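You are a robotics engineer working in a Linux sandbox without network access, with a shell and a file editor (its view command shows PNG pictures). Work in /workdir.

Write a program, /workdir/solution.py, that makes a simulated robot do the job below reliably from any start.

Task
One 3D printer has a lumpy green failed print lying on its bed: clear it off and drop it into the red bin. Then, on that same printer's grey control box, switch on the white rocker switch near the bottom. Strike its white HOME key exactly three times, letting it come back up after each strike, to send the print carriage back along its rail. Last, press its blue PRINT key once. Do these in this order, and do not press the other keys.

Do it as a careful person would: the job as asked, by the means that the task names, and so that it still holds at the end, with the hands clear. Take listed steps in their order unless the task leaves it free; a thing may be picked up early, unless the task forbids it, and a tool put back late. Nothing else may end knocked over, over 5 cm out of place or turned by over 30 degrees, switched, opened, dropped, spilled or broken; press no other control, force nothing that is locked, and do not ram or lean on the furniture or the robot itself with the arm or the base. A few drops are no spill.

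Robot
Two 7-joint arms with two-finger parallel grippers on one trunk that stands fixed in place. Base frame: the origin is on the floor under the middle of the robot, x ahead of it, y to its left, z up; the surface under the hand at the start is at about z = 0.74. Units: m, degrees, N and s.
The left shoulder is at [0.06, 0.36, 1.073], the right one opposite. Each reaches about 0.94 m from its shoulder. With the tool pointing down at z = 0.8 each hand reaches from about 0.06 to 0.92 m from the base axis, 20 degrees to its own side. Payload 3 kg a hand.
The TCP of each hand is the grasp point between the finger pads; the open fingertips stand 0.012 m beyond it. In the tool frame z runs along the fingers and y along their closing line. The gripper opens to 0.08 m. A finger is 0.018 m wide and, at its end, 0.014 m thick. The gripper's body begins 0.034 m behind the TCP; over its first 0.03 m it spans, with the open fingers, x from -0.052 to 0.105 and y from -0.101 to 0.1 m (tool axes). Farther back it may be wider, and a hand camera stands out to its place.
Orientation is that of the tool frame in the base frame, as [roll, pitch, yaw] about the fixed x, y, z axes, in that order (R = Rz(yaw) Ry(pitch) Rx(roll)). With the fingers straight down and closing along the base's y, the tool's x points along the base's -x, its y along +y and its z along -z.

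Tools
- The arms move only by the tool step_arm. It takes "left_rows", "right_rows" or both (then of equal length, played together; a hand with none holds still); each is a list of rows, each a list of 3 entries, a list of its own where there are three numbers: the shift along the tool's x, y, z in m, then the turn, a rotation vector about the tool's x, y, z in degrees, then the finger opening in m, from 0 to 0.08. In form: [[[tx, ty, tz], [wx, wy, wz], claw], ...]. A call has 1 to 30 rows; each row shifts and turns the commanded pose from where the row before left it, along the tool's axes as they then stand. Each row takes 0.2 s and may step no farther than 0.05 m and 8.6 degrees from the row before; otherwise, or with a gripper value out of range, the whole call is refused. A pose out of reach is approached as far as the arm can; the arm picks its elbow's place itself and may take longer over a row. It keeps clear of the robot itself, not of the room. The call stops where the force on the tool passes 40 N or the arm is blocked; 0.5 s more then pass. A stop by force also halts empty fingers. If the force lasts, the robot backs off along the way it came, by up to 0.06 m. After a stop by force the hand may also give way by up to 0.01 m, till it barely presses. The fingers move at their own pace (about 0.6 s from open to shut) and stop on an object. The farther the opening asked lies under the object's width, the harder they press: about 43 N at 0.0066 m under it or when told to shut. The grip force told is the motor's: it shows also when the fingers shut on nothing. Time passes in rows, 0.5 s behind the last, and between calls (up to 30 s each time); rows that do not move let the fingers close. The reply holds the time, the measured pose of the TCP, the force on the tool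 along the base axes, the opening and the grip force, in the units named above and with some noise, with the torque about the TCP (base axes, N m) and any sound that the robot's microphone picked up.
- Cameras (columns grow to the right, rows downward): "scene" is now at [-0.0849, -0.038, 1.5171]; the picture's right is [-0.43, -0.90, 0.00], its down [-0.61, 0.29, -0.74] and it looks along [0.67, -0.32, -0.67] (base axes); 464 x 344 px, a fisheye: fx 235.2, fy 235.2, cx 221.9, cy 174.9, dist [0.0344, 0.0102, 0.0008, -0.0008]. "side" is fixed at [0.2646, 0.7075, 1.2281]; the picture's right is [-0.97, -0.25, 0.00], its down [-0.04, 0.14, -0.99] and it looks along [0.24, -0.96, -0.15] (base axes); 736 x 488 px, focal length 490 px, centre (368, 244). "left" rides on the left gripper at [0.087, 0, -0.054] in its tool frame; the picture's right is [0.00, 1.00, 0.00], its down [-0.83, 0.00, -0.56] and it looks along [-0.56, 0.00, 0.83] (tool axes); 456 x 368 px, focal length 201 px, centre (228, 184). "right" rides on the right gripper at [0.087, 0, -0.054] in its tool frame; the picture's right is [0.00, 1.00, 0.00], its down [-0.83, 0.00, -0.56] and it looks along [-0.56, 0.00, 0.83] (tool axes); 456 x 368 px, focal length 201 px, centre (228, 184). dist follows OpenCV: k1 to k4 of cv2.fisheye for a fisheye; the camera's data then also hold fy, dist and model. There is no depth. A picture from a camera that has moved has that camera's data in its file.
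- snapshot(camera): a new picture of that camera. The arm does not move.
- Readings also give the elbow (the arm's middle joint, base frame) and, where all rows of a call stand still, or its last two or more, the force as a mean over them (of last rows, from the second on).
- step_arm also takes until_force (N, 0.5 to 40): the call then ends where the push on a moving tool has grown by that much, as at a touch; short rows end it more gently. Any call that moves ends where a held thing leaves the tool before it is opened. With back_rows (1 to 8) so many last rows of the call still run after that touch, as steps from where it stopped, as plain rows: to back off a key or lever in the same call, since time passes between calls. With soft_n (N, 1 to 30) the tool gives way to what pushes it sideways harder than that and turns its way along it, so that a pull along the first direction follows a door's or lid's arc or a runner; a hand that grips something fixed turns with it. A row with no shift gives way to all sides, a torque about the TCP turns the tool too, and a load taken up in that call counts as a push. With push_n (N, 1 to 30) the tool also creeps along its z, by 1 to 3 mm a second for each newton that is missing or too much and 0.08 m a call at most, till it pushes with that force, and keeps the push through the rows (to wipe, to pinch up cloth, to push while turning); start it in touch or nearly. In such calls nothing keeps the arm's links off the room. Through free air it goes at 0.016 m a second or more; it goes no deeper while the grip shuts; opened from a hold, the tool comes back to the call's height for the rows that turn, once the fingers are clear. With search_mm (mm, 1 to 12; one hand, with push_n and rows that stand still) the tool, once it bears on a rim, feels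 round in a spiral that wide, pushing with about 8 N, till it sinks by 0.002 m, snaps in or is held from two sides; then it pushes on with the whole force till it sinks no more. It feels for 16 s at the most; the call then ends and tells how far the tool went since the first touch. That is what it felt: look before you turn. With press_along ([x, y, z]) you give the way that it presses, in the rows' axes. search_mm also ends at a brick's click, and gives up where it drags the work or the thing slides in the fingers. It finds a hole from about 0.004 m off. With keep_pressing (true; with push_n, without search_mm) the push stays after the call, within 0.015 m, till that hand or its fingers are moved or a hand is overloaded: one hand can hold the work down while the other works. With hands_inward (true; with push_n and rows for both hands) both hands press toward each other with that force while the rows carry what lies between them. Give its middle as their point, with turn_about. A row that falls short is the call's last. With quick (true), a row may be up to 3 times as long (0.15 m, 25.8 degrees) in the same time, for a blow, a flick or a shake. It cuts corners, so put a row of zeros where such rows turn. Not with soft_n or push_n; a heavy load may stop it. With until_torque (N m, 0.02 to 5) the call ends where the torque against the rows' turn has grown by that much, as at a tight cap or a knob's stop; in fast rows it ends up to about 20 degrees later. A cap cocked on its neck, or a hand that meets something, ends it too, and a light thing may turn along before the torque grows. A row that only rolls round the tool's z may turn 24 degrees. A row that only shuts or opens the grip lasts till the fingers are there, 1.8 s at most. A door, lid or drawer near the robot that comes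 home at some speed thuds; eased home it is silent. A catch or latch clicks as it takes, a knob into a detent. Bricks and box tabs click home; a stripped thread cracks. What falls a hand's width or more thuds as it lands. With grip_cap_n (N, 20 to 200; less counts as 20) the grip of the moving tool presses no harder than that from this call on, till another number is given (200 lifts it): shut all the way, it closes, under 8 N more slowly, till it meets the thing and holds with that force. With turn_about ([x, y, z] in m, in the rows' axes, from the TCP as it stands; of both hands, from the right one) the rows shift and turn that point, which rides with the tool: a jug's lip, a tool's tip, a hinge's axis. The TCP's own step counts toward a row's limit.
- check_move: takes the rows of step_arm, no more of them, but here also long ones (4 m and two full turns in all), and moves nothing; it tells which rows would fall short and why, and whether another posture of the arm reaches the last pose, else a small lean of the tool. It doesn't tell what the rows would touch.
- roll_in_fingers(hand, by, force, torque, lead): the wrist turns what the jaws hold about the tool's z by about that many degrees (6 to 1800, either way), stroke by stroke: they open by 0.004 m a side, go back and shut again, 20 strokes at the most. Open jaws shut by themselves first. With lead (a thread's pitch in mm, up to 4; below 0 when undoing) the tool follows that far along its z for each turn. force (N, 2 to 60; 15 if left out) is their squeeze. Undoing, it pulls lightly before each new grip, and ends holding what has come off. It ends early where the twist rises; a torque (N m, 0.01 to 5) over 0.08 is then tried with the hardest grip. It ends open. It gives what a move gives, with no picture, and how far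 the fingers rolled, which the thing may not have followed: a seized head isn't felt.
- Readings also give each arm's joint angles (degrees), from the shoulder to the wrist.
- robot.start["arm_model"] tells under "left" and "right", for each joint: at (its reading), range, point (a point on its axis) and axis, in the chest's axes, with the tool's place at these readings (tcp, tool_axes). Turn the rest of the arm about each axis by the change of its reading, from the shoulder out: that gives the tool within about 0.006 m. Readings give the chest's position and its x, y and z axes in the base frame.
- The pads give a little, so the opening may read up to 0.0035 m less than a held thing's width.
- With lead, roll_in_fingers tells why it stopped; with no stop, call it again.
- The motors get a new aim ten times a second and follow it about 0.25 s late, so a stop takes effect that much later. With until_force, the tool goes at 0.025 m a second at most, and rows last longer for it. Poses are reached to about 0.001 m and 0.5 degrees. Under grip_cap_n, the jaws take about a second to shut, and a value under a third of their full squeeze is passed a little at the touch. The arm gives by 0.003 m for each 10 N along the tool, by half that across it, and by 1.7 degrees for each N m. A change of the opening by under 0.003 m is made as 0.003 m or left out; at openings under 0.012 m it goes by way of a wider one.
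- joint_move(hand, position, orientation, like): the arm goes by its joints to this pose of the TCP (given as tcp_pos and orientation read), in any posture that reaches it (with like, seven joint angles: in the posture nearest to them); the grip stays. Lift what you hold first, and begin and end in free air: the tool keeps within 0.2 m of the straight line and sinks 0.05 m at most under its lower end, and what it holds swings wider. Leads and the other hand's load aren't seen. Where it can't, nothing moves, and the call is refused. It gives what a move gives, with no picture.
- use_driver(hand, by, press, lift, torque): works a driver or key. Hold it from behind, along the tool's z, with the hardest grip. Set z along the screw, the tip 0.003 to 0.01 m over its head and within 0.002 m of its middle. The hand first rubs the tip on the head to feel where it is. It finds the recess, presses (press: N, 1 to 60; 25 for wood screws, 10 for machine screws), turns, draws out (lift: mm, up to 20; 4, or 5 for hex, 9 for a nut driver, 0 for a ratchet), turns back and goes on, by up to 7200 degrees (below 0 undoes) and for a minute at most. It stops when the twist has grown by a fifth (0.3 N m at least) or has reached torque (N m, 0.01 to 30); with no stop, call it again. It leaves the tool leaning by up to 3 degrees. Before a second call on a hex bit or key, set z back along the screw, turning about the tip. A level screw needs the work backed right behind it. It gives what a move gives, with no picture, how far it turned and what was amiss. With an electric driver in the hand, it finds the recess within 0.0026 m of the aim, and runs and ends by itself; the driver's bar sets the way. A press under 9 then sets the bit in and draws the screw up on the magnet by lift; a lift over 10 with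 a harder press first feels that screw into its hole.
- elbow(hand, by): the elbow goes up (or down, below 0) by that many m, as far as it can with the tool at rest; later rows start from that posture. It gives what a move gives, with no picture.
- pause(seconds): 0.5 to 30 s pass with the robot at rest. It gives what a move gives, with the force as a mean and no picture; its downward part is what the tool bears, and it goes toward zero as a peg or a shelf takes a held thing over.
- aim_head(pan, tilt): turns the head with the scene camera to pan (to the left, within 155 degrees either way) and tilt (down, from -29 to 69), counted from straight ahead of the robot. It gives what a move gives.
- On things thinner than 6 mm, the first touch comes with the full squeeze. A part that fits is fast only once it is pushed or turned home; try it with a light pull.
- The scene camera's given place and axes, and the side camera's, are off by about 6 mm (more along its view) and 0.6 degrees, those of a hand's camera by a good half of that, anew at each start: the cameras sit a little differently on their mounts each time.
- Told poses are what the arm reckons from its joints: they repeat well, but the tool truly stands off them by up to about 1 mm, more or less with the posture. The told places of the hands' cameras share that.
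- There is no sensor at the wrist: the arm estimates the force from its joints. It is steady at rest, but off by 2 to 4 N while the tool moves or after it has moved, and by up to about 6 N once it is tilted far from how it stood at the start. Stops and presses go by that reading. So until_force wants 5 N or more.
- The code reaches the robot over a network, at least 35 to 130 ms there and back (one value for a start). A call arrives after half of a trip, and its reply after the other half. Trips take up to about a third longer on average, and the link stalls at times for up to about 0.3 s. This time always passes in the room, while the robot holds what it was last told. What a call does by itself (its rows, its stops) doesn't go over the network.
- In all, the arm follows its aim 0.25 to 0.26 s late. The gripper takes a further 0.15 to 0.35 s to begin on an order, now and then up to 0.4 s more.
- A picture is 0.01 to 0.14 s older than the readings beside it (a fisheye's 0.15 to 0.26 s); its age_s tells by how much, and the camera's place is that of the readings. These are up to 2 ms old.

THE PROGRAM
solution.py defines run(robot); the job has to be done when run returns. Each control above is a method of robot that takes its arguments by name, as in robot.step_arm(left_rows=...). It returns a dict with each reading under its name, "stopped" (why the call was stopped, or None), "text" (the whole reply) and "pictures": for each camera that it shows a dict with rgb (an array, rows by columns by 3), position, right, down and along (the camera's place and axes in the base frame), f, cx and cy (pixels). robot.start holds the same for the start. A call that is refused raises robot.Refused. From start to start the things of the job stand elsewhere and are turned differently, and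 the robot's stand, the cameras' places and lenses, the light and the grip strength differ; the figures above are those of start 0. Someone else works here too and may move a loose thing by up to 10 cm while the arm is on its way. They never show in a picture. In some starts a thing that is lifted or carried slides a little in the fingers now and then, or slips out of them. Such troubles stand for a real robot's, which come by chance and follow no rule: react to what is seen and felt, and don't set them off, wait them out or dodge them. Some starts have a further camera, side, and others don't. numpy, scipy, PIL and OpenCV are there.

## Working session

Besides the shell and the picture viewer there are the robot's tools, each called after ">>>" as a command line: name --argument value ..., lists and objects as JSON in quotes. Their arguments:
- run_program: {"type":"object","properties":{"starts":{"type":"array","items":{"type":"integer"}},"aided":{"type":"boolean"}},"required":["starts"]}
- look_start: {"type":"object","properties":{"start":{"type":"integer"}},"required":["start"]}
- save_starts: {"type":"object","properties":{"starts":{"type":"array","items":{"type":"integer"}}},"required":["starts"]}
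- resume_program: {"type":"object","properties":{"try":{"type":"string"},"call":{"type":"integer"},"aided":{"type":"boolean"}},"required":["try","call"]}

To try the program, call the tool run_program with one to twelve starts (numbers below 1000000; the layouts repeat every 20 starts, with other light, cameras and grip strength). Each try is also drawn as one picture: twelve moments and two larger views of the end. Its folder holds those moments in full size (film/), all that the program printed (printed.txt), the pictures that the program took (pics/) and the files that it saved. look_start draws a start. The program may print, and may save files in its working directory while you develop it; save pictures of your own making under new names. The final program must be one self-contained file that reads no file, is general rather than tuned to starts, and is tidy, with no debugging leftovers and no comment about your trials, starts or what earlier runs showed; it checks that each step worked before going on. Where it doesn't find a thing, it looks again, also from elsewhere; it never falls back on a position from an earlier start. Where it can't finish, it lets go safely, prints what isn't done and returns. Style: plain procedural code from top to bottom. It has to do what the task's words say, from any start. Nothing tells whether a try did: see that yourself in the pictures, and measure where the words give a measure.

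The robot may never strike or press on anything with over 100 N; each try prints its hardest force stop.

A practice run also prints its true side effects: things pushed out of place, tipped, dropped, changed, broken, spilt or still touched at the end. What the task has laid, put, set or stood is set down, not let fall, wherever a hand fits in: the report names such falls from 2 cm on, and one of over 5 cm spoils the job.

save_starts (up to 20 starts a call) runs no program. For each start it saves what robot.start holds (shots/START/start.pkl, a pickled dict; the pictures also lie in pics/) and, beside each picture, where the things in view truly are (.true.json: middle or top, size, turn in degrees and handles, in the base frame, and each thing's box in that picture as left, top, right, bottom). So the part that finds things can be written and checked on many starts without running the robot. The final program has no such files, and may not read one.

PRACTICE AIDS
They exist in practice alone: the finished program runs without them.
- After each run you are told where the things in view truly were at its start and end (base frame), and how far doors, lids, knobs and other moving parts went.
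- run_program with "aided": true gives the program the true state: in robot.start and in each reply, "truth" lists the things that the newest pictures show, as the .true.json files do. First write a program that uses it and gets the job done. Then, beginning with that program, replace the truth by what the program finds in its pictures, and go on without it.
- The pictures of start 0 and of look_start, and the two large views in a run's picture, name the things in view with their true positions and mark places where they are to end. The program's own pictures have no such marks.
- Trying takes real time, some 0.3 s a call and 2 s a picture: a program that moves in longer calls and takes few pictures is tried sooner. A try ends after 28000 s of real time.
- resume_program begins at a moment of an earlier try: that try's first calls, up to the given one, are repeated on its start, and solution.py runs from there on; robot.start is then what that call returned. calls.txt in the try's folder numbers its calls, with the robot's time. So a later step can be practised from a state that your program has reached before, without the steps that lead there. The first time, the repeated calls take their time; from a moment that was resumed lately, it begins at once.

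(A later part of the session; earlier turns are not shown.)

```bash
cd /workdir && ls && cat part_vision.py
```

```text
an.py
cal0.py
cal1.py
collect1.py
data.py
head.py
kin.py
mo.py
mont.py
part_dev.py
part_task.py
part_vision.py
pics
probe.py
runs
shots
solution.py
st0.py
start0
t1.py
t2.py
t3.py
t4.py
t5.py
t6.py
tab.py
v
vis0.py
"""Put the green failed print into the red bin, switch its printer on, strike HOME three times and press PRINT."""
import itertools

import cv2
import numpy as np
from scipy.ndimage import map_coordinates
from scipy.optimize import least_squares
from scipy.spatial.transform import Rotation

UP = np.array([0.0, 0.0, 1.0])
TABLE_HEIGHT = 0.74
OPEN, SHUT = 0.08, 0.0
LOOKOUT_HEIGHT = 1.31
LOOKOUTS = [(0.42, -0.24), (0.42, -0.02), (0.36, -0.18), (0.45, 0.04), (0.34, -0.05), (0.45, -0.3), (0.4, -0.5),
            (0.33, -0.25), (0.42, -0.02)]
LEFT_REST = np.array([0.42, 0.36, 1.33])
RIGHT_REST = np.array([0.42, -0.32, 1.15])
CAMERA_ON_TOP = [14, -5, 11, 135, -135, 40, -30]
FINGERTIP_EDGE = np.array([0.009, 0.0, 0.012])

now = {}
mount = {}


class GiveUp(Exception):
    """The job cannot be carried on."""


# ---------------------------------------------------------------- cameras

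def make_view(picture, offset):
    """A hand camera's picture, with the camera's place corrected by an offset along its own axes."""
    axes = np.array([picture["right"], picture["down"], picture["along"]], float)
    return {"rgb": cv2.GaussianBlur(np.asarray(picture["rgb"], np.float32), (0, 0), 0.8),
            "eye": np.array(picture["position"]) + offset @ axes, "axes": axes,
            "f": picture["f"], "centre": np.array([picture["cx"], picture["cy"]]) - 0.5}


def project(view, points):
    local = (np.asarray(points) - view["eye"]) @ view["axes"].T
    return view["centre"] + view["f"] * local[..., :2] / np.maximum(local[..., 2:], 1e-3)


def rays(view, pixels):
    flat = (np.asarray(pixels, float) - view["centre"]) / view["f"]
    return flat @ view["axes"][:2] + view["axes"][2]


def on_plane(view, pixels, point, normal=UP):
    """Where the rays through these pixels meet a plane."""
    along = rays(view, pixels)
    return view["eye"] + along * ((point - view["eye"]) @ normal / (along @ normal))[..., None]


def sample(view, image, points):
    """The values of a one-channel image at these points of the room; NaN outside the picture."""
    pixels = project(view, points)
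    return map_coordinates(image, [pixels[..., 1], pixels[..., 0]], order=1, cval=np.nan)


def calibrate(picture, tcp, turn, opening):
    """How far the camera sits from its told place, from the edges between the white fingers and their dark pads."""
    view = make_view(picture, np.zeros(3))
    grey = view["rgb"].mean(2)
    run = np.linspace(0, 0.014, 8)[:, None]
    edge = np.vstack([[0.009, 0.009, 0.010] - run * [0, 0, 1], [0.007, 0.008, -0.006] - run * [1, 0, 0]])
    edge[:, 1] += opening / 2
    edge = np.vstack([edge, edge * [1, -1, 1]])
    outward = np.sign(edge[:, 1:2]) * [0, 0.0008, 0]
    best = np.zeros(3)
    for step, count in ((0.001, 12), (0.00025, 5)):
        line = np.arange(-count, count + 1) * step
        shifts = best + np.stack(np.meshgrid(line, line, line), -1).reshape(-1, 1, 3)
        white, dark = (sample(view, grey, tcp + (edge + side + shifts) @ turn.T) for side in (outward, -outward))
        contrast = np.nan_to_num((white - dark) / (white + dark + 10)).reshape(-1, 4, 8).mean(2)
        score = np.sqrt(np.maximum(contrast, 0)).mean(1)
        best = shifts[score.argmax(), 0]
    return -view["axes"] @ turn @ best if score.max() > 0.3 else np.zeros(3)


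# ---------------------------------------------------------------- finding things

def blobs(mask, least):
    """The outlines of a mask's patches, largest first."""
    mask = cv2.morphologyEx(mask.astype(np.uint8), cv2.MORPH_CLOSE, np.ones((3, 3), np.uint8))
    outlines = cv2.findContours(mask, cv2.RETR_EXTERNAL, cv2.CHAIN_APPROX_NONE)[0]
    return sorted((o[:, 0] for o in outlines if cv2.contourArea(o) >= least), key=cv2.contourArea, reverse=True)


def middle(outline):
    moments = cv2.moments(outline)
    return np.array([moments["m10"], moments["m01"]]) / moments["m00"]


def at_border(view, pixels):
    rows, columns = view["rgb"].shape[:2]
    return ((pixels < 2) | (pixels > [columns - 3, rows - 3])).any(-1)


def green_blobs(view):
    red, green, blue = cv2.split(view["rgb"])
    return blobs((green - np.maximum(red, blue)) / (green + 20) > 0.09, 15)


def redness(view):
    red, green, blue = cv2.split(view["rgb"])
    return (red - green - 2 * np.abs(green - blue)) / (red + 20)


def red_blobs(view):
    return blobs(cv2.GaussianBlur(redness(view), (0, 0), 0.8) > 0.18, 400)


def blue_blobs(view):
    """Round patches that are bluer than what lies around them."""
    red, _, blue = cv2.split(view["rgb"])
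    blueness = (blue - red) / (blue + red + 20)
    around = cv2.medianBlur(np.uint8(127 + 127 * blueness), 91) / 127 - 1
    found = []
    for outline in blobs((blueness > 0.03) & (blueness - around > 0.14), 20):
        sides = np.array(cv2.minAreaRect(outline)[1])
        if sides.min() > 0.5 * sides.max() and 0.62 < cv2.contourArea(outline) / sides.prod() < 0.92:
            found.append(outline)
    return found


def triangulate(views, finder, smallest, largest, slack=0.004):
    """The places of things of this size that the finder shows in all the views."""
    places = []
    seen = [[o for o in finder(view) if not at_border(view, o).any()][:8] for view in views]
    for outlines in itertools.product(*seen):
        along = [rays(view, middle(o)) for view, o in zip(views, outlines)]
        across = [np.eye(3) - np.outer(a, a) / (a @ a) for a in along]
        point = np.linalg.lstsq(sum(across), sum(m @ v["eye"] for m, v in zip(across, views)), rcond=None)[0]
        miss = max(np.linalg.norm(m @ (point - v["eye"])) for m, v in zip(across, views))
        sizes = [2 * np.sqrt(cv2.contourArea(o) / np.pi) * ((point - v["eye"]) @ v["axes"][2]) / v["f"]
                 for v, o in zip(views, outlines)]
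        if miss < slack and smallest < min(sizes) and max(sizes) < largest:
            places.append(point)
    return places


def heading(yaw):
    """Rows: the level direction at this yaw, the direction to its left, and up."""
    return Rotation.from_euler("z", yaw, degrees=True).as_matrix().T


def corners(box, grow=0.0):
    """The corners of a level rectangle, given by its centre, yaw and half sides."""
    signs = np.array([[-1, -1], [1, -1], [1, 1], [-1, 1]])
    return box["centre"] + signs * (box["half"] + grow) @ heading(box["yaw"])[:2]


def outside(box, points):
    """How far points lie outside a level rectangle, seen from above; below zero inside."""
    over = np.abs((points - box["centre"]) @ heading(box["yaw"])[:2].T) - box["half"]
    return np.linalg.norm(np.maximum(over, 0), axis=-1) + np.minimum(over.max(-1), 0)


def rectangle(points, height):
    """The smallest level rectangle round these points, with its yaw within 45 degrees of straight ahead."""
    centre, sides, yaw = cv2.minAreaRect(np.float32(points[:, :2] * 1000))
    quarters = round(yaw / 90)
    return {"centre": np.array([centre[0] / 1000, centre[1] / 1000, height]), "yaw": yaw - 90 * quarters,
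            "half": np.roll(sides, quarters) / 2000}


def find_bed(views, lump):
    """The sheet of even colour that the print lies on, with its rim."""
    height = lump[2] - 0.006
    line = np.arange(-0.36, 0.361, 0.002)
    ground = np.stack(np.meshgrid(lump[0] + line, lump[1] + line, [height]), -1)[:, :, 0]
    round_print = np.linalg.norm(ground - lump, axis=-1) < 0.06
    uneven = np.full(round_print.shape, np.nan)
    for view in views:
        shade = np.dstack([sample(view, np.log(channel + 15), ground) for channel in cv2.split(view["rgb"])])
        shade = cv2.GaussianBlur(np.float32(shade), (0, 0), 1.0)
        slope = np.hypot(*np.gradient(shade, axis=(0, 1))).max(2)
        tint = shade[..., 0] - shade[..., 2]
        if np.isfinite(tint[round_print]).all():
            uneven = np.fmax(uneven, np.maximum(slope / 0.035, np.abs(tint - np.median(tint[round_print])) / 0.2))
    even = cv2.morphologyEx(np.uint8(uneven < 1), cv2.MORPH_OPEN, np.ones((9, 9), np.uint8))
    patches = cv2.connectedComponents(even, connectivity=4)[1]
    near = patches[round_print & (patches > 0)]
    if not near.size:
        return None
    sheet = ground[patches == np.bincount(near).argmax()]
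    bed = rectangle(sheet, height)
    filled = len(sheet) * 0.002 ** 2 / (2 * bed["half"] + 0.002).prod()
    bed["half"] += 0.016
    return bed if filled > 0.75 and 0.1 < bed["half"].min() and bed["half"].max() < 0.2 else None


def find_bin(views, bed, known=None):
    """A box fitted to the red outline in the views. A known box keeps its size and is only found anew."""
    seen = []
    for view in views:
        for outline in red_blobs(view)[:1]:
            hull, cover = cv2.convexHull(outline), np.float32(project(view, corners(bed, 0.022)))
            free = [cv2.pointPolygonTest(hull, p, True) < 2 and cv2.pointPolygonTest(cover, p, False) < 0
                    for p in outline.astype(float)]
            edge = outline[np.array(free) & ~at_border(view, outline)]
            if len(edge) > 60:
                seen.append((view, outline, edge[::len(edge) // 60]))
    if len(seen) < (1 if known else 2):
        return None

    def as_box(numbers):
        x, y, yaw, length, width, height = np.r_[numbers, first[len(numbers):]]
        return {"centre": np.array([x, y, height]), "yaw": 500 * yaw, "half": np.array([length, width])}

    def misfit(numbers):
        top = corners(as_box(numbers))
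        solid = np.vstack([top, top * [1, 1, 0] + TABLE_HEIGHT * UP])
        gaps = []
        for view, _, edge in seen:
            pixels = project(view, solid)
            hull = pixels[cv2.convexHull(np.float32(pixels), returnPoints=False)[:, 0]]
            normals = (np.roll(hull, -1, 0) - hull)[:, ::-1] * [1, -1]
            normals /= np.linalg.norm(normals, axis=1, keepdims=True) + 1e-9
            gaps.append(((edge[:, None] - hull) * normals).sum(2).max(1) + 0.5)
        return np.concatenate(gaps)

    view, outline, _ = max(seen, key=lambda s: len(s[1]) * (1 - 5 * at_border(s[0], s[1]).mean()))
    rim = known["centre"][2] if known else TABLE_HEIGHT + 0.05
    rough = rectangle(on_plane(view, outline, rim * UP), rim)
    starts = [rough] if not known else [known] + [dict(rough, yaw=rough["yaw"] + turn) for turn in (0, 90)]
    fits = []
    for start in starts:
        first = np.r_[start["centre"][:2], start["yaw"] / 500, (known or rough)["half"], rim]
        numbers = first[:3] if known else first
        for scale in (5.0, 1.0):
            fit = least_squares(misfit, numbers, loss="cauchy", f_scale=scale, x_scale=0.01, max_nfev=40)
            numbers = fit.x
        fits.append((np.mean(np.abs(fit.fun) < 2.5), as_box(numbers)))
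    share, box = max(fits, key=lambda f: f[0])
    return box if share > 0.6 and 0.04 < box["half"].min() and box["half"].max() < 0.25 else None


def find_clutter(view, tray, bed, lowest_row):
    """Points of the bin's floor that are rough or not red, as far as the view shows it above this row."""
    lines = [np.arange(-half, half, 0.002) for half in tray["half"]]
    floor = tray["centre"] + np.stack(np.meshgrid(*lines, [0]), -1)[:, :, 0] @ heading(tray["yaw"])
    floor[..., 2] = TABLE_HEIGHT + 0.012
    pixels = project(view, floor)
    shown = (outside(bed, on_plane(view, pixels, bed["centre"])) > 0.02) & ~at_border(view, pixels)
    shown &= (outside(tray, on_plane(view, pixels, tray["centre"])) < -0.008) & (pixels[..., 1] < lowest_row)
    red, green = (np.nan_to_num(sample(view, view["rgb"][..., k], floor)) for k in (0, 1))
    shade = np.float32(np.log(red + 15))
    rough = cv2.cornerMinEigenVal(shade - cv2.GaussianBlur(shade, (0, 0), 2.5), 7) > 0.028 ** 2
    lumpy = (cv2.erode(np.uint8(rough), np.ones((5, 5), np.uint8)) > 0) | (red - green < 0.2 * (red + green + 8))
    lumpy = cv2.morphologyEx(np.uint8(lumpy & shown & (outside(tray, floor) < -0.012)), cv2.MORPH_OPEN,
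                             np.ones((5, 5), np.uint8))
    return floor[::4, ::4][lumpy[::4, ::4] > 0]


def panel_points(origin, yaw, left, right, above, below, step=0.001):
    """A grid on the upright panel round a point of it, laid out as one sees it from the front."""
    aside, rise = np.meshgrid(np.arange(left, -right, -step), np.arange(above, -below, -step))
    return origin + aside[..., None] * heading(yaw)[1] + rise[..., None] * UP


def white_blobs(view, origin, yaw, above, below):
    """The outlines of bright, key-sized patches on the panel's upright line through a point, from the top down."""
    points = panel_points(origin, yaw, 0.05, 0.025, above + 0.025, below + 0.025)
    grey = np.nan_to_num(sample(view, view["rgb"].mean(2), points))
    bright = np.uint8(grey > 1.15 * cv2.medianBlur(np.uint8(grey), 41) + 3)
    found = []
    for outline in blobs(cv2.morphologyEx(bright, cv2.MORPH_OPEN, np.ones((5, 5), np.uint8)), 50):
        _, _, width, height = cv2.boundingRect(outline)
        column, row = middle(outline)
        if 9 <= width <= 26 and 7 <= height <= 42 and abs(column - 50) < 14 and 25 < row < len(points) - 25:
            found.append(np.float32(project(view, points[outline[:, 1], outline[:, 0]])))
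    return sorted(found, key=lambda outline: middle(outline)[1])


def display_lit(view, rocker, yaw):
    """Whether glowing letters on a dark ground show above the rocker."""
    red = np.float32(np.nan_to_num(sample(view, view["rgb"][..., 0], panel_points(rocker, yaw, 0.06, 0.02, 0.11, -0.03))))
    ground = cv2.erode(red, np.ones((15, 1), np.uint8))
    thin = red - cv2.morphologyEx(red, cv2.MORPH_OPEN, np.ones((7, 7), np.uint8))
    return np.count_nonzero((thin > 60) & (red > 2 * ground + 40)) > 100


def strokes(image):
    return cv2.GaussianBlur(image, (0, 0), 1.2) - cv2.GaussianBlur(image, (0, 0), 5.0, sigmaY=1.2)


def label_match(view, key, yaw, word):
    """How well the label to the left of a key matches this word, 1 at best."""
    points = panel_points(key + 0.006 * heading(yaw)[0], yaw, 0.068, -0.014, 0.014, 0.014, 0.0005)
    label = strokes(np.float32(-np.nan_to_num(sample(view, view["rgb"].mean(2), points))))
    letters = []
    for letter in word:
        sheet = cv2.putText(np.zeros((80, 80), np.uint8), letter, (10, 60), cv2.FONT_HERSHEY_SIMPLEX, 2, 255, 8)
        left, _, width, _ = cv2.boundingRect(sheet)
        letters.append(sheet[12:66, left - 3:left + width + 3])
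    model = np.float32(np.hstack(letters))
    shapes = (np.pad(cv2.resize(model, (width, width // 4), interpolation=cv2.INTER_AREA), 3)
              for width in range(60, 92, 2))
    return max(cv2.matchTemplate(label, strokes(shape), cv2.TM_CCOEFF_NORMED).max() for shape in shapes)


# ---------------------------------------------------------------- room for the hand

def rim_points(box, bulge=0.0):
    """Points round a level rectangle; the bulge allows for tabs and clips away from its corners."""
    points = []
    for first, second in zip(corners(box), np.roll(corners(box), -1, 0)):
        length = np.linalg.norm(second - first)
        along = (second - first) / length
        for run in np.arange(0, length, 0.02):
            out = bulge * np.clip(min(run, length - run) / 0.06 - 1, 0, 1)
            points.append(first + run * along + out * np.cross(along, UP))
    return np.array(points)


def room_round(spots, yaw, half, obstacles):
    """The distance to the nearest obstacle from a level rectangle, for each of these centres."""
    level = heading(yaw)[:2].T
    ahead, aside = (np.abs(o - s[:, None]) - h for o, s, h in zip((obstacles @ level).T, (spots @ level).T, half))
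    gap = np.hypot(np.maximum(ahead, 0), np.maximum(aside, 0)) + np.minimum(np.maximum(ahead, aside), 0)
    return gap.min(1, initial=1.0)


def body_room(spots, yaw, obstacles, bed):
    """The room round the body of an upright hand at these spots, which must stay short of the printer's frame."""
    body = {"centre": -0.0265 * heading(yaw)[0], "yaw": yaw, "half": np.array([0.0785, 0.101])}
    inward = heading(bed["yaw"])[0]
    to_frame = (bed["centre"] + 0.025 * inward - spots) @ inward - (corners(body) @ inward).max()
    return np.minimum(room_round(spots + body["centre"], yaw, body["half"], obstacles), to_frame)


def drop_room(spots, yaw, tray, bed, clutter, low):
    """The least room round the fingers at these spots in the bin and, if it goes below the bed, round the hand."""
    fingers = {"centre": np.zeros(3), "yaw": yaw, "half": np.array([0.016, 0.046])}
    edge = rim_points(bed, 0.02)
    return np.min([-outside(tray, corners(fingers) + spots[:, None]).max(1) - 0.003, outside(bed, spots),
                   room_round(spots, yaw, fingers["half"], edge), room_round(spots, yaw, fingers["half"], clutter),
                   body_room(spots, yaw, edge if low else edge[:0], bed)], 0)


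def plan_drop(tray, bed, clutter):
    """The spot, hand yaw and room for letting go as low in the bin as the hand's body allows."""
    lines = [np.arange(0.025 - half, half - 0.024, 0.004) for half in tray["half"]]
    spots = tray["centre"] + np.stack(np.meshgrid(*lines, [0]), -1).reshape(-1, 3) @ heading(tray["yaw"])
    yaws = np.arange(-100, 41, 5)
    for low in (True, False):
        room = np.array([drop_room(spots, yaw, tray, bed, clutter, low) for yaw in yaws])
        row, column = np.unravel_index((room - 2e-5 * np.abs(yaws)[:, None]).argmax(), room.shape)
        if room[row, column] > 0.006:
            break
    height = (tray if low else bed)["centre"][2] - 0.022
    return {"spot": np.r_[spots[column, :2], height], "yaw": yaws[row], "low": low, "room": room[row, column]}
```

```bash
cd /workdir && cat part_task.py && cat part_dev.py
```

```text
# ---------------------------------------------------------------- moving

def pointing_down(yaw=0.0, lean=0.0):
    """The tool's axes with the fingers down, leaning away from the camera's side."""
    return Rotation.from_euler("yz", [-lean, yaw], degrees=True).as_matrix() @ np.diag([-1.0, 1.0, -1.0])


def pointing_ahead(yaw):
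    """The tool's axes with the fingers ahead and a little down, and the camera on top."""
    return Rotation.from_euler("yz", [10, yaw], degrees=True).as_matrix() @ np.array([[0, 0, 1.0], [0, -1, 0], [1, 0, 0]])


def pose(hand):
    turn = Rotation.from_euler("xyz", now[hand + "_orientation"], degrees=True).as_matrix()
    return np.array(now[hand + "_tcp_pos"]), turn


def keep(reply):
    now.update(reply, clicks=now.get("clicks", 0) + str(reply.get("heard")).count("click"))
    return reply


def look(robot, hand):
    return make_view(robot.snapshot(camera=hand)["pictures"][hand], mount[hand])


def move(robot, hand, goal, turn, opening, step=0.03, **limits):
    """Go straight to a pose; tells whether the hand got there without being stopped."""
    start, first_turn = pose(hand)
    swing = Rotation.from_matrix(first_turn.T @ turn).as_rotvec()
    count = int(max(np.linalg.norm(goal - start) / step, np.degrees(np.linalg.norm(swing)) / 6)) + 1
    rows, place, axes = [], start, first_turn
    for share in np.arange(1, count + 1) / count:
        shift = np.round(axes.T @ (start + share * (goal - start) - place), 4)
        wanted = first_turn @ Rotation.from_rotvec(share * swing).as_matrix()
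        twist = np.round(Rotation.from_matrix(axes.T @ wanted).as_rotvec(degrees=True), 1)
        place, axes = place + axes @ shift, axes @ Rotation.from_rotvec(twist, degrees=True).as_matrix()
        rows.append([shift.tolist(), twist.tolist(), opening])
    for index in range(0, count, 30):
        if keep(robot.step_arm(**{hand + "_rows": rows[index:index + 30]}, **limits))["stopped"]:
            return False
    return np.linalg.norm(pose(hand)[0] - goal) < 0.008


def travel(robot, hand, goal, turn, opening, step=0.03):
    """A move through free air, which has to arrive."""
    goal = np.array(goal, float)
    if not move(robot, hand, goal, turn, opening, step) and (
            now["stopped"] or not move(robot, hand, goal, turn, opening, step / 2)):
        raise GiveUp(f"the {hand} hand did not get to {goal.round(3)} ({now['stopped'] or 'out of reach'})")


def set_fingers(robot, hand, opening):
    keep(robot.step_arm(**{hand + "_rows": [[[0, 0, 0], [0, 0, 0], opening]] * 5}))


def holding():
    return 0.008 < now["right_width"] < 0.055 and now["right_grasp_force"] > 5


def depth_over(bed, point):
    """How far a point lies behind the bed's front edge."""
    return (point - bed["centre"]) @ heading(bed["yaw"])[0] + bed["half"][0]


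def in_front(bed, point, height, most=0.07):
    """This place at another height, drawn back from the printer's frame if need be."""
    place = point - max(depth_over(bed, point) - most, 0) * heading(bed["yaw"])[0]
    return np.r_[place[:2], height]


def drawn_out(place, turn, height):
    """Where the tool's axis through this place reaches that height."""
    return place + turn[:, 2] * (height - place[2]) / turn[2, 2]


def rise(robot, bed, opening):
    """Draw the right hand out along its fingers until it is above the bed, then back from the printer's frame."""
    place, turn = pose("right")
    if place[2] < bed["centre"][2] + 0.075:
        place = drawn_out(place, turn, bed["centre"][2] + 0.085)
        move(robot, "right", place, turn, opening, 0.01)
    travel(robot, "right", in_front(bed, place, place[2] + 0.01), turn, OPEN, 0.02)


# ---------------------------------------------------------------- the failed print

def survey(robot):
    """Find the green print, the bed under it, the red bin and what lies in that."""
    views = []
    for x, y in LOOKOUTS:
        travel(robot, "right", [x, y, LOOKOUT_HEIGHT], pointing_down(), OPEN)
        views = views[-1:] + [look(robot, "right")]
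        lumps = triangulate(views, green_blobs, 0.02, 0.07, 0.008) if len(views) == 2 else []
        lumps = [lump for lump in lumps if 0.03 < lump[2] - TABLE_HEIGHT < 0.3 and lump[0] < 0.95]
        reds = [on_plane(view, middle(o), (TABLE_HEIGHT + 0.04) * UP) for view in views for o in red_blobs(view)[:1]]
        if not lumps or not reds:
            continue
        lump = min(lumps, key=lambda point: np.hypot(point[0], point[1]))
        red = nearest(reds, lump)
        near = []
        for place in (lump + [-0.13, 0, 0.28], [min(red[0], lump[0] - 0.09), red[1], lump[2] + 0.25]):
            travel(robot, "right", place, pointing_down(), OPEN)
            near.append(look(robot, "right"))
        lump = nearest(triangulate(views + near[:1], green_blobs, 0.02, 0.07, 0.006), lump, 0.04)
        bed = None if lump is None else find_bed(near, lump)
        tray = bed and find_bin(views + near, bed)
        if tray:
            return lump, bed, tray, find_clutter(near[1], tray, bed, 225)
        views = []
    raise GiveUp("I cannot find the green print on a bed, with a red bin near it")


def nearest(places, point, within=np.inf):
    places = [place for place in places if np.linalg.norm(place - point) < within]
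    return min(places, key=lambda place: np.linalg.norm(place - point), default=None)


def print_seen(view, lump):
    """Where one view shows the print, given the height at which it lies."""
    outlines = green_blobs(view)
    large = [o for o in outlines if cv2.contourArea(o) > 0.4 * cv2.contourArea(outlines[0])]
    return nearest([on_plane(view, middle(o), lump) for o in large], lump, 0.25)


def print_stayed(view, lump):
    """Whether the line of sight to the print still runs through the place where it lay."""
    return any(np.linalg.norm(on_plane(view, middle(o), lump, view["axes"][2]) - lump) < 0.007
               for o in green_blobs(view)[:3])


def plan_grip(lump, bed, tray, blocked):
    """The tool's place and axes for taking the print; whenever the way was blocked, the hand is turned another way."""
    if lump[2] > bed["centre"][2] - 0.02:
        depth = depth_over(bed, lump)
        yaws = [-28, -5, -45, 25, 45] if depth > 0.165 else [0, -28, 25, -45, 45]
        short = np.interp(depth, [0.16, 0.18], [0, 0.004]) * heading(bed["yaw"])[0]
        lean = np.interp(depth, [0.12, 0.15], [15, 26])
        return lump + 0.0095 * UP - short, pointing_down(bed["yaw"] + yaws[blocked % 5], lean)
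    obstacles = np.vstack([rim_points(bed, 0.02), rim_points(tray)])
    room, yaw = max((body_room(lump[None], yaw, obstacles, bed)[0], yaw) for yaw in range(-100, 61, 5))
    if room < 0 or outside(bed, lump) < 0:
        raise GiveUp("the print lies where my hand does not fit")
    return lump + 0.0095 * UP, pointing_down(yaw)


def take_print(robot, lump, bed, tray):
    """Follow the print with the hand camera until it lies between the fingers, and grip it."""
    level, blocked = lump[2], 0
    for _ in range(10):
        grip, turn = plan_grip(lump, bed, tray, blocked)
        hover = drawn_out(grip, turn, bed["centre"][2] + 0.085)
        aside = heading(bed["yaw"])[1] * (0.07 if (bed["centre"] - lump) @ heading(bed["yaw"])[1] > 0 else -0.07)
        views = []
        for place, most in ((hover + aside + 0.01 * UP, 0.08), (hover, 0.10)):
            travel(robot, "right", in_front(bed, place, place[2], most), turn, OPEN, 0.025)
            views.append(look(robot, "right"))
        exact = nearest([p for p in triangulate(views, green_blobs, 0.02, 0.07, 0.003) if abs(p[2] - level) < 0.011], lump)
        settled = exact is not None and np.linalg.norm(exact - lump) < 0.012
        lump = print_seen(views[1], np.r_[lump[:2], level]) if exact is None else exact
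        if lump is None:
            return False
        if not settled:
            continue
        grip, turn = plan_grip(lump, bed, tray, blocked)
        for back in (0.06, 0.025, 0.0):
            arrived = move(robot, "right", grip - back * turn[:, 2], turn, OPEN, 0.004 if back else 0.002, until_force=7)
            if not arrived and np.linalg.norm(pose("right")[0] - grip) < 0.006:
                arrived = move(robot, "right", pose("right")[0] - 0.002 * turn[:, 2], turn, OPEN)
            if not print_stayed(look(robot, "right"), lump):
                break
            if not arrived:
                blocked += 1
                break
        else:
            set_fingers(robot, "right", SHUT)
            if holding():
                return True
            set_fingers(robot, "right", OPEN)
        rise(robot, bed, OPEN)
    return False


def carry(robot, goal, turn, step=0.016):
    """Move with the print in the fingers; tells whether it is still there."""
    if not move(robot, "right", goal, turn, SHUT, step):
        keep(robot.pause(seconds=0.5))
        if holding() and not move(robot, "right", goal, turn, SHUT, 0.005, until_force=10) and holding():
            raise GiveUp("the way to the bin is blocked")
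    return holding()


def drop_print(robot, bed, tray, clutter):
    """Carry the print low over the bed to a free part of the bin and let go of it down in there."""
    place, turn = pose("right")
    height = bed["centre"][2] + 0.042
    lifted = drawn_out(place, turn, height)
    plan = plan_drop(tray, bed, clutter)
    if not carry(robot, lifted, turn, 0.008):
        return
    if place[2] > bed["centre"][2]:
        level = heading(bed["yaw"])[:2]
        edge = bed["centre"] + np.clip(level @ (plan["spot"] - bed["centre"]), 0.02 - bed["half"], bed["half"] - 0.02) @ level
        if depth_over(bed, lifted) > 0.115 and not carry(robot, in_front(bed, lifted, height, 0.09), turn):
            return
        if not carry(robot, in_front(bed, edge, height), pointing_down(max(plan["yaw"], -45))):
            return
    for _ in range(8):
        turn = pointing_down(plan["yaw"])
        if not carry(robot, np.r_[plan["spot"][:2], height], turn):
            return
        view = look(robot, "right")
        seen = find_bin([view], bed, tray)
        if seen is None:
            height = min(height + 0.05, bed["centre"][2] + 0.25)
            continue
        moved = np.abs(outside(tray, corners(seen))).max() > 0.01
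        tray.update(seen)
        clutter = np.vstack([clutter[:0] if moved else clutter, find_clutter(view, tray, bed, 190)])
        best = plan_drop(tray, bed, clutter)
        room = drop_room(plan["spot"][None], plan["yaw"], tray, bed, clutter, plan["low"])[0]
        if best["room"] < 0:
            raise GiveUp("there is no room for my fingers in the bin")
        if moved or room < min(0.009, best["room"] - 0.002):
            plan = best
            continue
        arrived = move(robot, "right", plan["spot"], turn, SHUT, 0.005, until_force=8)
        if not holding():
            return
        if arrived or pose("right")[0][2] < tray["centre"][2] + 0.006:
            if not arrived:
                move(robot, "right", pose("right")[0] + 0.004 * UP, turn, SHUT)
            set_fingers(robot, "right", round(now["right_width"] + 0.02, 3))
            return
        if not carry(robot, np.r_[pose("right")[0][:2], height], turn, 0.008):
            return
    raise GiveUp("I find no clear way down into the bin")


def find_print_again(robot, bed, tray):
    """Look into the bin, under the bed's edge and over the bed until two views agree on where the print is."""
    views = []
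    places = [(tray, 0, 0, -30, 0.16), (tray, -0.03, -0.09, 0, 0.2), (tray, -0.07, 0.08, -45, 0.12),
              (bed, -0.18, 0, 0, 0.28), (tray, -0.1, -0.03, 0, 0.12), (tray, 0.02, 0.1, -80, 0.16),
              (bed, -0.24, -0.15, 0, 0.28), (bed, -0.28, 0.1, 0, 0.36)]
    for box, x, y, yaw, height in places:
        goal = in_front(bed, box["centre"] + [x, y, 0], bed["centre"][2] + height, 0.05)
        travel(robot, "right", goal, pointing_down(yaw), OPEN)
        view = look(robot, "right")
        for other in views[::-1]:
            for lump in triangulate([other, view], green_blobs, 0.012, 0.07, 0.006):
                if outside(bed, lump) < 0.35 and -0.02 < lump[2] - TABLE_HEIGHT < 0.3:
                    tray.update(find_bin([view], bed, tray) or {})
                    return lump
        views.append(view)
    raise GiveUp("I have lost sight of the print")


def clear_bed(robot):
    """Get the print into the bin and draw the right hand back; gives the bed that it lay on."""
    travel(robot, "left", LEFT_REST, pointing_down(), OPEN)
    lump, bed, tray, clutter = survey(robot)
    for _ in range(8):
        if take_print(robot, lump, bed, tray):
            drop_print(robot, bed, tray, clutter)
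        rise(robot, bed, round(float(np.clip(now["right_width"], 0.03, OPEN)), 3))
        lump = find_print_again(robot, bed, tray)
        if outside(tray, lump) < 0 and lump[2] < tray["centre"][2] - 0.01:
            travel(robot, "right", in_front(bed, RIGHT_REST, RIGHT_REST[2], -0.05), pointing_down(), OPEN)
            return bed
        print("The print is not in the bin yet; taking it again.")
    raise GiveUp("I cannot keep hold of the print")


# ---------------------------------------------------------------- the control box

def face(robot, point, yaw, back, left=0.0, up=0.0):
    """Put the left hand before a point of the panel and look."""
    travel(robot, "left", point + np.array([-back, left, up]) @ heading(yaw), pointing_ahead(yaw), SHUT)
    return look(robot, "left")


def find_print_key(robot, bed):
    """Turn the left hand to face the printer, and find the blue key that is nearest to its bed."""
    yaw = bed["yaw"]
    corner = np.r_[corners(bed)[3, :2], bed["centre"][2] + 0.335]
    first = corner + np.array([-0.04, 0.21, 0]) @ heading(yaw)
    angles = Rotation.from_matrix(pointing_ahead(yaw)).as_euler("xyz", degrees=True)
    keep(robot.joint_move(hand="left", position=first.tolist(), orientation=angles.tolist(), like=CAMERA_ON_TOP))
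    views = []
    for back, left, up in ((0.04, 0.21, 0), (-0.02, 0.11, -0.04), (0.04, 0.04, 0), (0.07, 0.17, 0.06),
                           (0.02, 0.28, -0.06), (0.04, 0.12, -0.12), (0.04, -0.05, 0.04)):
        views = views[-1:] + [face(robot, corner, yaw, back, left, up)]
        keys = triangulate(views, blue_blobs, 0.01, 0.028) if len(views) == 2 else []
        for key in sorted(keys, key=lambda point: outside(bed, point)):
            if outside(bed, key) < 0.25 and key[2] > bed["centre"][2] + 0.1:
                if white_blobs(views[1], key, yaw, 0.1, 0.2):
                    return key
    raise GiveUp("I cannot find this printer's blue PRINT key")


def measure(robot, point, yaw, finder, name):
    """The exact place of a control, from two close views; the hand ends straight before it."""
    for left, back, up in ((0.06, 0.09, 0.0), (0.035, 0.11, 0.03), (0.08, 0.12, 0.01)):
        views = [face(robot, point, yaw, back, left, up), face(robot, point, yaw, back - 0.02, 0, up)]
        place = nearest(triangulate(views, finder, 0.008, 0.035, 0.003), point, 0.025)
        if place is not None:
            return place
    raise GiveUp(f"I cannot make out the {name} from close up")


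def measure_white(robot, point, yaw, name):
    return measure(robot, point, yaw, lambda view: white_blobs(view, point, yaw, 0.02, 0.02), name)


def find_home_key(robot, print_key, yaw):
    """The white key that is labelled HOME."""
    for back, up in ((0.14, -0.04), (0.10, -0.07), (0.10, -0.14), (0.10, 0.0)):
        view = face(robot, print_key, yaw, back, 0.01, up)
        keys = [on_plane(view, middle(o), print_key, heading(yaw)[0]) for o in white_blobs(view, print_key, yaw, 0.06, 0.19)]
        matches = [label_match(view, key, yaw, "HOME") for key in keys]
        if keys and max(matches) > 0.62:
            return keys[int(np.argmax(matches))]
    raise GiveUp("I cannot find a white key labelled HOME")


def find_rocker(robot, print_key, yaw):
    """The lowest white patch on the panel that is taller than wide."""
    foot = np.r_[print_key[:2], TABLE_HEIGHT]
    for back, up in ((0.11, 0.17), (0.09, 0.15), (0.13, 0.21)):
        views = [face(robot, foot, yaw, back, left, up) for left in (0.06, 0.0)]
        tall = lambda view: [o for o in white_blobs(view, foot, yaw, 0.24, -0.05) if np.ptp(
            on_plane(view, o, foot, heading(yaw)[0])[:, 2]) > 0.021]
        places = [p for p in triangulate(views, tall, 0.01, 0.04) if abs((p - foot) @ heading(yaw)[0]) < 0.015]
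        if places:
            return min(places, key=lambda place: place[2])
    raise GiveUp("I cannot find the white rocker switch")


def press(robot, point, yaw):
    """Push slowly with the shut fingertips' upper edge, so that nothing bounces, and back off; gives the clicks heard."""
    turn, inward = pointing_ahead(yaw), heading(yaw)[0]
    start = point - turn @ FINGERTIP_EDGE - 0.010 * inward
    travel(robot, "left", start - 0.012 * inward, turn, SHUT, 0.015)
    before = now["clicks"]
    move(robot, "left", start, turn, SHUT, 0.002, until_force=6)
    if now["clicks"] == before:
        rows = [[(turn.T @ inward * step).round(4).tolist(), [0, 0, 0], SHUT] for step in [0.0006] * 29 + [-0.008]]
        keep(robot.step_arm(left_rows=rows, until_force=6, back_rows=1))
    move(robot, "left", start - 0.012 * inward, turn, SHUT, 0.008)
    return now["clicks"] - before


def switch_on(robot, rocker, yaw):
    """Press the rocker's raised lower end until it clicks over or the display lights up."""
    for deeper, down in ((0, 0.009), (0.003, 0.012), (0.003, 0.005), (0.007, 0.009), (0.003, 0.015), (0.003, 0.002)):
        clicks = press(robot, rocker + deeper * heading(yaw)[0] - down * UP, yaw)
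        if display_lit(face(robot, rocker, yaw, 0.09, 0, 0.02), rocker, yaw) or clicks:
            return
    raise GiveUp("the rocker switch does not go over")


def strike(robot, key, yaw, name):
    """One stroke of a key, which is tried again only where it gave no click."""
    for deeper in (0, 0.004, 0.008):
        clicks = press(robot, key + deeper * heading(yaw)[0] + 0.001 * UP, yaw)
        if clicks:
            return clicks
    raise GiveUp(f"the {name} does not click")


def wait_for_carriage(robot):
    """A stroke of HOME sets the carriage going; wait until nothing in the picture moves any more."""
    keep(robot.pause(seconds=5.0))
    before = look(robot, "left")["rgb"]
    for _ in range(8):
        keep(robot.pause(seconds=1.5))
        after = look(robot, "left")["rgb"]
        if np.mean(np.abs(after - before).max(2) > 30) < 0.001:
            return
        before = after


def let_go(robot):
    """Set down what the right hand holds and draw both hands back from what they touch."""
    place, turn = pose("right")
    if holding():
        move(robot, "right", np.r_[place[:2], TABLE_HEIGHT], turn, SHUT, 0.005, until_force=6)
        set_fingers(robot, "right", round(now["right_width"] + 0.02, 3))
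    for hand in ("right", "left"):
        place, turn = pose(hand)
        if place[2] < LOOKOUT_HEIGHT - 0.05:
            move(robot, hand, place - 0.1 * turn[:, 2], turn, round(min(abs(now[hand + "_width"]), OPEN), 3), 0.01)


def run(robot):
    to_do = ["put the green print into the red bin", "switch the printer on", "strike HOME three times", "press PRINT"]
    keep(robot.start)
    for hand in ("left", "right"):
        mount[hand] = calibrate(robot.start["pictures"][hand], *pose(hand), now[hand + "_width"])
    try:
        bed = clear_bed(robot)
        print("Done:", to_do.pop(0))

        yaw = bed["yaw"]
        print_key = measure(robot, find_print_key(robot, bed), yaw, blue_blobs, "PRINT key")
        home_key = measure_white(robot, find_home_key(robot, print_key, yaw), yaw, "HOME key")
        rocker = measure_white(robot, find_rocker(robot, home_key, yaw), yaw, "rocker switch")
        switch_on(robot, rocker, yaw)
        print("Done:", to_do.pop(0))

        face(robot, home_key, yaw, 0.07)
        strokes_made = 0
        while strokes_made < 3:
            strokes_made += strike(robot, home_key, yaw, "HOME key")
            wait_for_carriage(robot)
        if strokes_made > 3:
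            raise GiveUp(f"the HOME key clicked {strokes_made} times")
        print("Done:", to_do.pop(0))

        face(robot, print_key, yaw, 0.05)
        clicks = strike(robot, print_key, yaw, "PRINT key")
        face(robot, print_key, yaw, 0.22)
        if clicks > 1:
            raise GiveUp(f"the PRINT key clicked {clicks} times")
        print("Done:", to_do.pop(0))
    except (GiveUp, robot.Refused) as reason:
        print(f"Stopped, because {reason}. Not done: {'; '.join(to_do)}.")
        try:
            let_go(robot)
        except robot.Refused as refusal:
            print("I could not draw back:", refusal)


import pickle as _pk
_run = run
class _Spy:
    def __init__(self, robot):
        self._r = robot; self.start = robot.start; self.Refused = robot.Refused; self.log = [("start", {}, robot.start)]
    def __getattr__(self, name):
        def call(**k):
            r = getattr(self._r, name)(**k)
            self.log.append((name, k, r))
            return r
        return call
def _trace(name, spy):
    f = globals()[name]
    def g(*a, **k):
        r = f(*a, **k)
        spy.log.append(("fn:" + name, [x for x in a if isinstance(x, (np.ndarray, float, int, str))], r))
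        return r
    globals()[name] = g
def run(robot):
    spy = _Spy(robot)
    for n in "survey take_print drop_print plan_drop find_bin find_print_again find_print_key find_home_key find_rocker measure press display_lit print_seen print_stayed label_match".split():
        _trace(n, spy)
    try:
        _run(spy)
    finally:
        _pk.dump(spy.log, open("log.pkl", "wb"))
```

```bash
cd /workdir && cat an.py && cat mo.py && ls runs | tail -30 && ls runs/015_start23 runs/015_start23/pics && cat runs/015_start23/printed.txt && cat runs/015_start24/printed.txt
```

```text
import pickle,sys,glob,numpy as np
np.set_printoptions(precision=1,suppress=True,linewidth=220)
def T(tr,name):
    l=[t for t in tr if t['name']==name]
    return np.array(l[0]['centre']) if l else np.full(3,np.nan)
V='-v' in sys.argv
for pat in sys.argv[1:]:
  for d in sorted(glob.glob('runs/'+pat+'*')):
    L=pickle.load(open(d+'/log.pkl','rb'));out=[];tr=[];last=None;fmax=0;p0=None
    known={}
    for n,k,r in L:
        if not n.startswith('fn:'):
            if 'truth' in r:
                seen=set()
                for t in r['truth']:
                    if t['name'] not in seen and 'centre' in t: known[t['name']]=np.array(t['centre']);seen.add(t['name'])
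            if 'clock' in r:
                last=r
                fmax=max(fmax,np.linalg.norm(r['left_contact_force']),np.linalg.norm(r['right_contact_force']))
                if r.get('stopped'): out.append('STOP@%.0f[%s]'%(r['clock'],r['stopped'][:90]))
                if r.get('heard'): out.append('(%s@%.0f)'%(r['heard'],r['clock']))
                g=known.get('failed print')
                if g is not None and 'right_rows' in k and r['right_width']>0.06:
                    if p0 is not None and np.linalg.norm(g-p0)>0.004: out.append('MOVED%s@%.0f'%((g-p0)*1000,r['clock']))
                p0=g
                if V:
                    h='right' if 'right_rows' in k else 'left'
                    print(n,h,r['clock'],r[h+'_tcp_pos'],r[h+'_orientation'],r[h+'_contact_force'],r[h+'_width'],r[h+'_grasp_force'],g is not None and g.tolist(),r.get('stopped'))
            continue
        K=lambda s:known.get(s,np.full(3,np.nan))
        n=n[3:]
        if n=='survey': out.append('lump%s bin%s'%((r[0]-K('failed print'))*1000,(r[2]['centre']-K('failed bin'))*1000))
        if n=='take_print': out.append('take:%s%s w%.1f@%.0f'%(r,(np.array(last['right_tcp_pos'])-K('failed print'))*1000,last['right_width']*1000,last['clock']))
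        if n=='plan_drop': out.append('plan%d/%.0f%s'%(r['yaw'],r['room']*1000,'' if r['low'] else 'HIGH'))
        if n=='find_bin' and r is None: out.append('NOBIN')
        if n=='drop_print': out.append('drop z%.0f%s@%.0f'%(last['right_tcp_pos'][2]*1000,(K('failed print')-last['right_tcp_pos'])*1000,last['clock']))
        if n=='find_print_again': out.append('again%s@%.0f'%((r-K('failed print'))*1000,last['clock']))
        if n=='measure':
            nm={'PRINT key':'print button','HOME key':'home button','rocker switch':'power switch'}[k[-1]]
            out.append('%s%s'%(nm[:4],(r-K('near printer '+nm))*1000))
        if n=='print_stayed' and not r: out.append('GONE')
        if n=='survey': out.append('bed%s'%(r[1]['half']*2000))
        if n=='display_lit': out.append('lit%d'%r)
        if n=='label_match' : out.append('%.2f'%r)
    print(d[5:],' '.join(out),'Fmax %.0f'%fmax)
import cv2,numpy as np,sys
out=sys.argv[1]; n=int(sys.argv[2]); sc=float(sys.argv[3]); fs=sys.argv[4:]
ims=[]
for f in fs:
    im=cv2.resize(cv2.imread(f),(int(456*sc),int(368*sc)),interpolation=cv2.INTER_CUBIC)
    cv2.putText(im,f.replace('runs/','').replace('pics/','')[:-4],(5,15),0,0.5,(0,255,255),1); ims.append(im)
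while len(ims)%n: ims.append(np.zeros_like(ims[0]))
cv2.imwrite(out,np.vstack([np.hstack(ims[i:i+n]) for i in range(0,len(ims),n)]))
010_start2
010_start3
010_start4
010_start5
010_start6
011_start0
011_start10
011_start11
011_start12
011_start13
011_start14
011_start15
011_start7
011_start8
011_start9
012_start1
012_start11
012_start17
013_start1
014_start1
015_start20
015_start22
015_start23
015_start24
015_start30
015_start32
015_start34
015_start36
015_start38
015_start39
runs/015_start23:
calls.txt
film
film.png
log.pkl
pics
printed.txt
solution.py

runs/015_start23/pics:
000_left.json
000_left.png
000_right.json
000_right.png
000_scene.json
000_scene.png
000_side.json
000_side.png
003_right.json
003_right.png
006_right.json
006_right.png
008_right.json
008_right.png
010_right.json
010_right.png
013_right.json
013_right.png
015_right.json
015_right.png
017_right.json
017_right.png
019_right.json
019_right.png
022_right.json
022_right.png
029_right.json
029_right.png
037_right.json
037_right.png
039_right.json
039_right.png
044_left.json
044_left.png
046_left.json
046_left.png
049_left.json
049_left.png
051_left.json
051_left.png
053_left.json
053_left.png
055_left.json
055_left.png
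058_left.json
058_left.png
060_left.json
060_left.png
Done: put the green print into the red bin
Stopped, because I cannot make out the PRINT key from close up. Not done: switch the printer on; strike HOME three times; press PRINT.
Done: put the green print into the red bin
Done: switch the printer on
Stopped, because the HOME key clicked 4 times. Not done: strike HOME three times; press PRINT.
```

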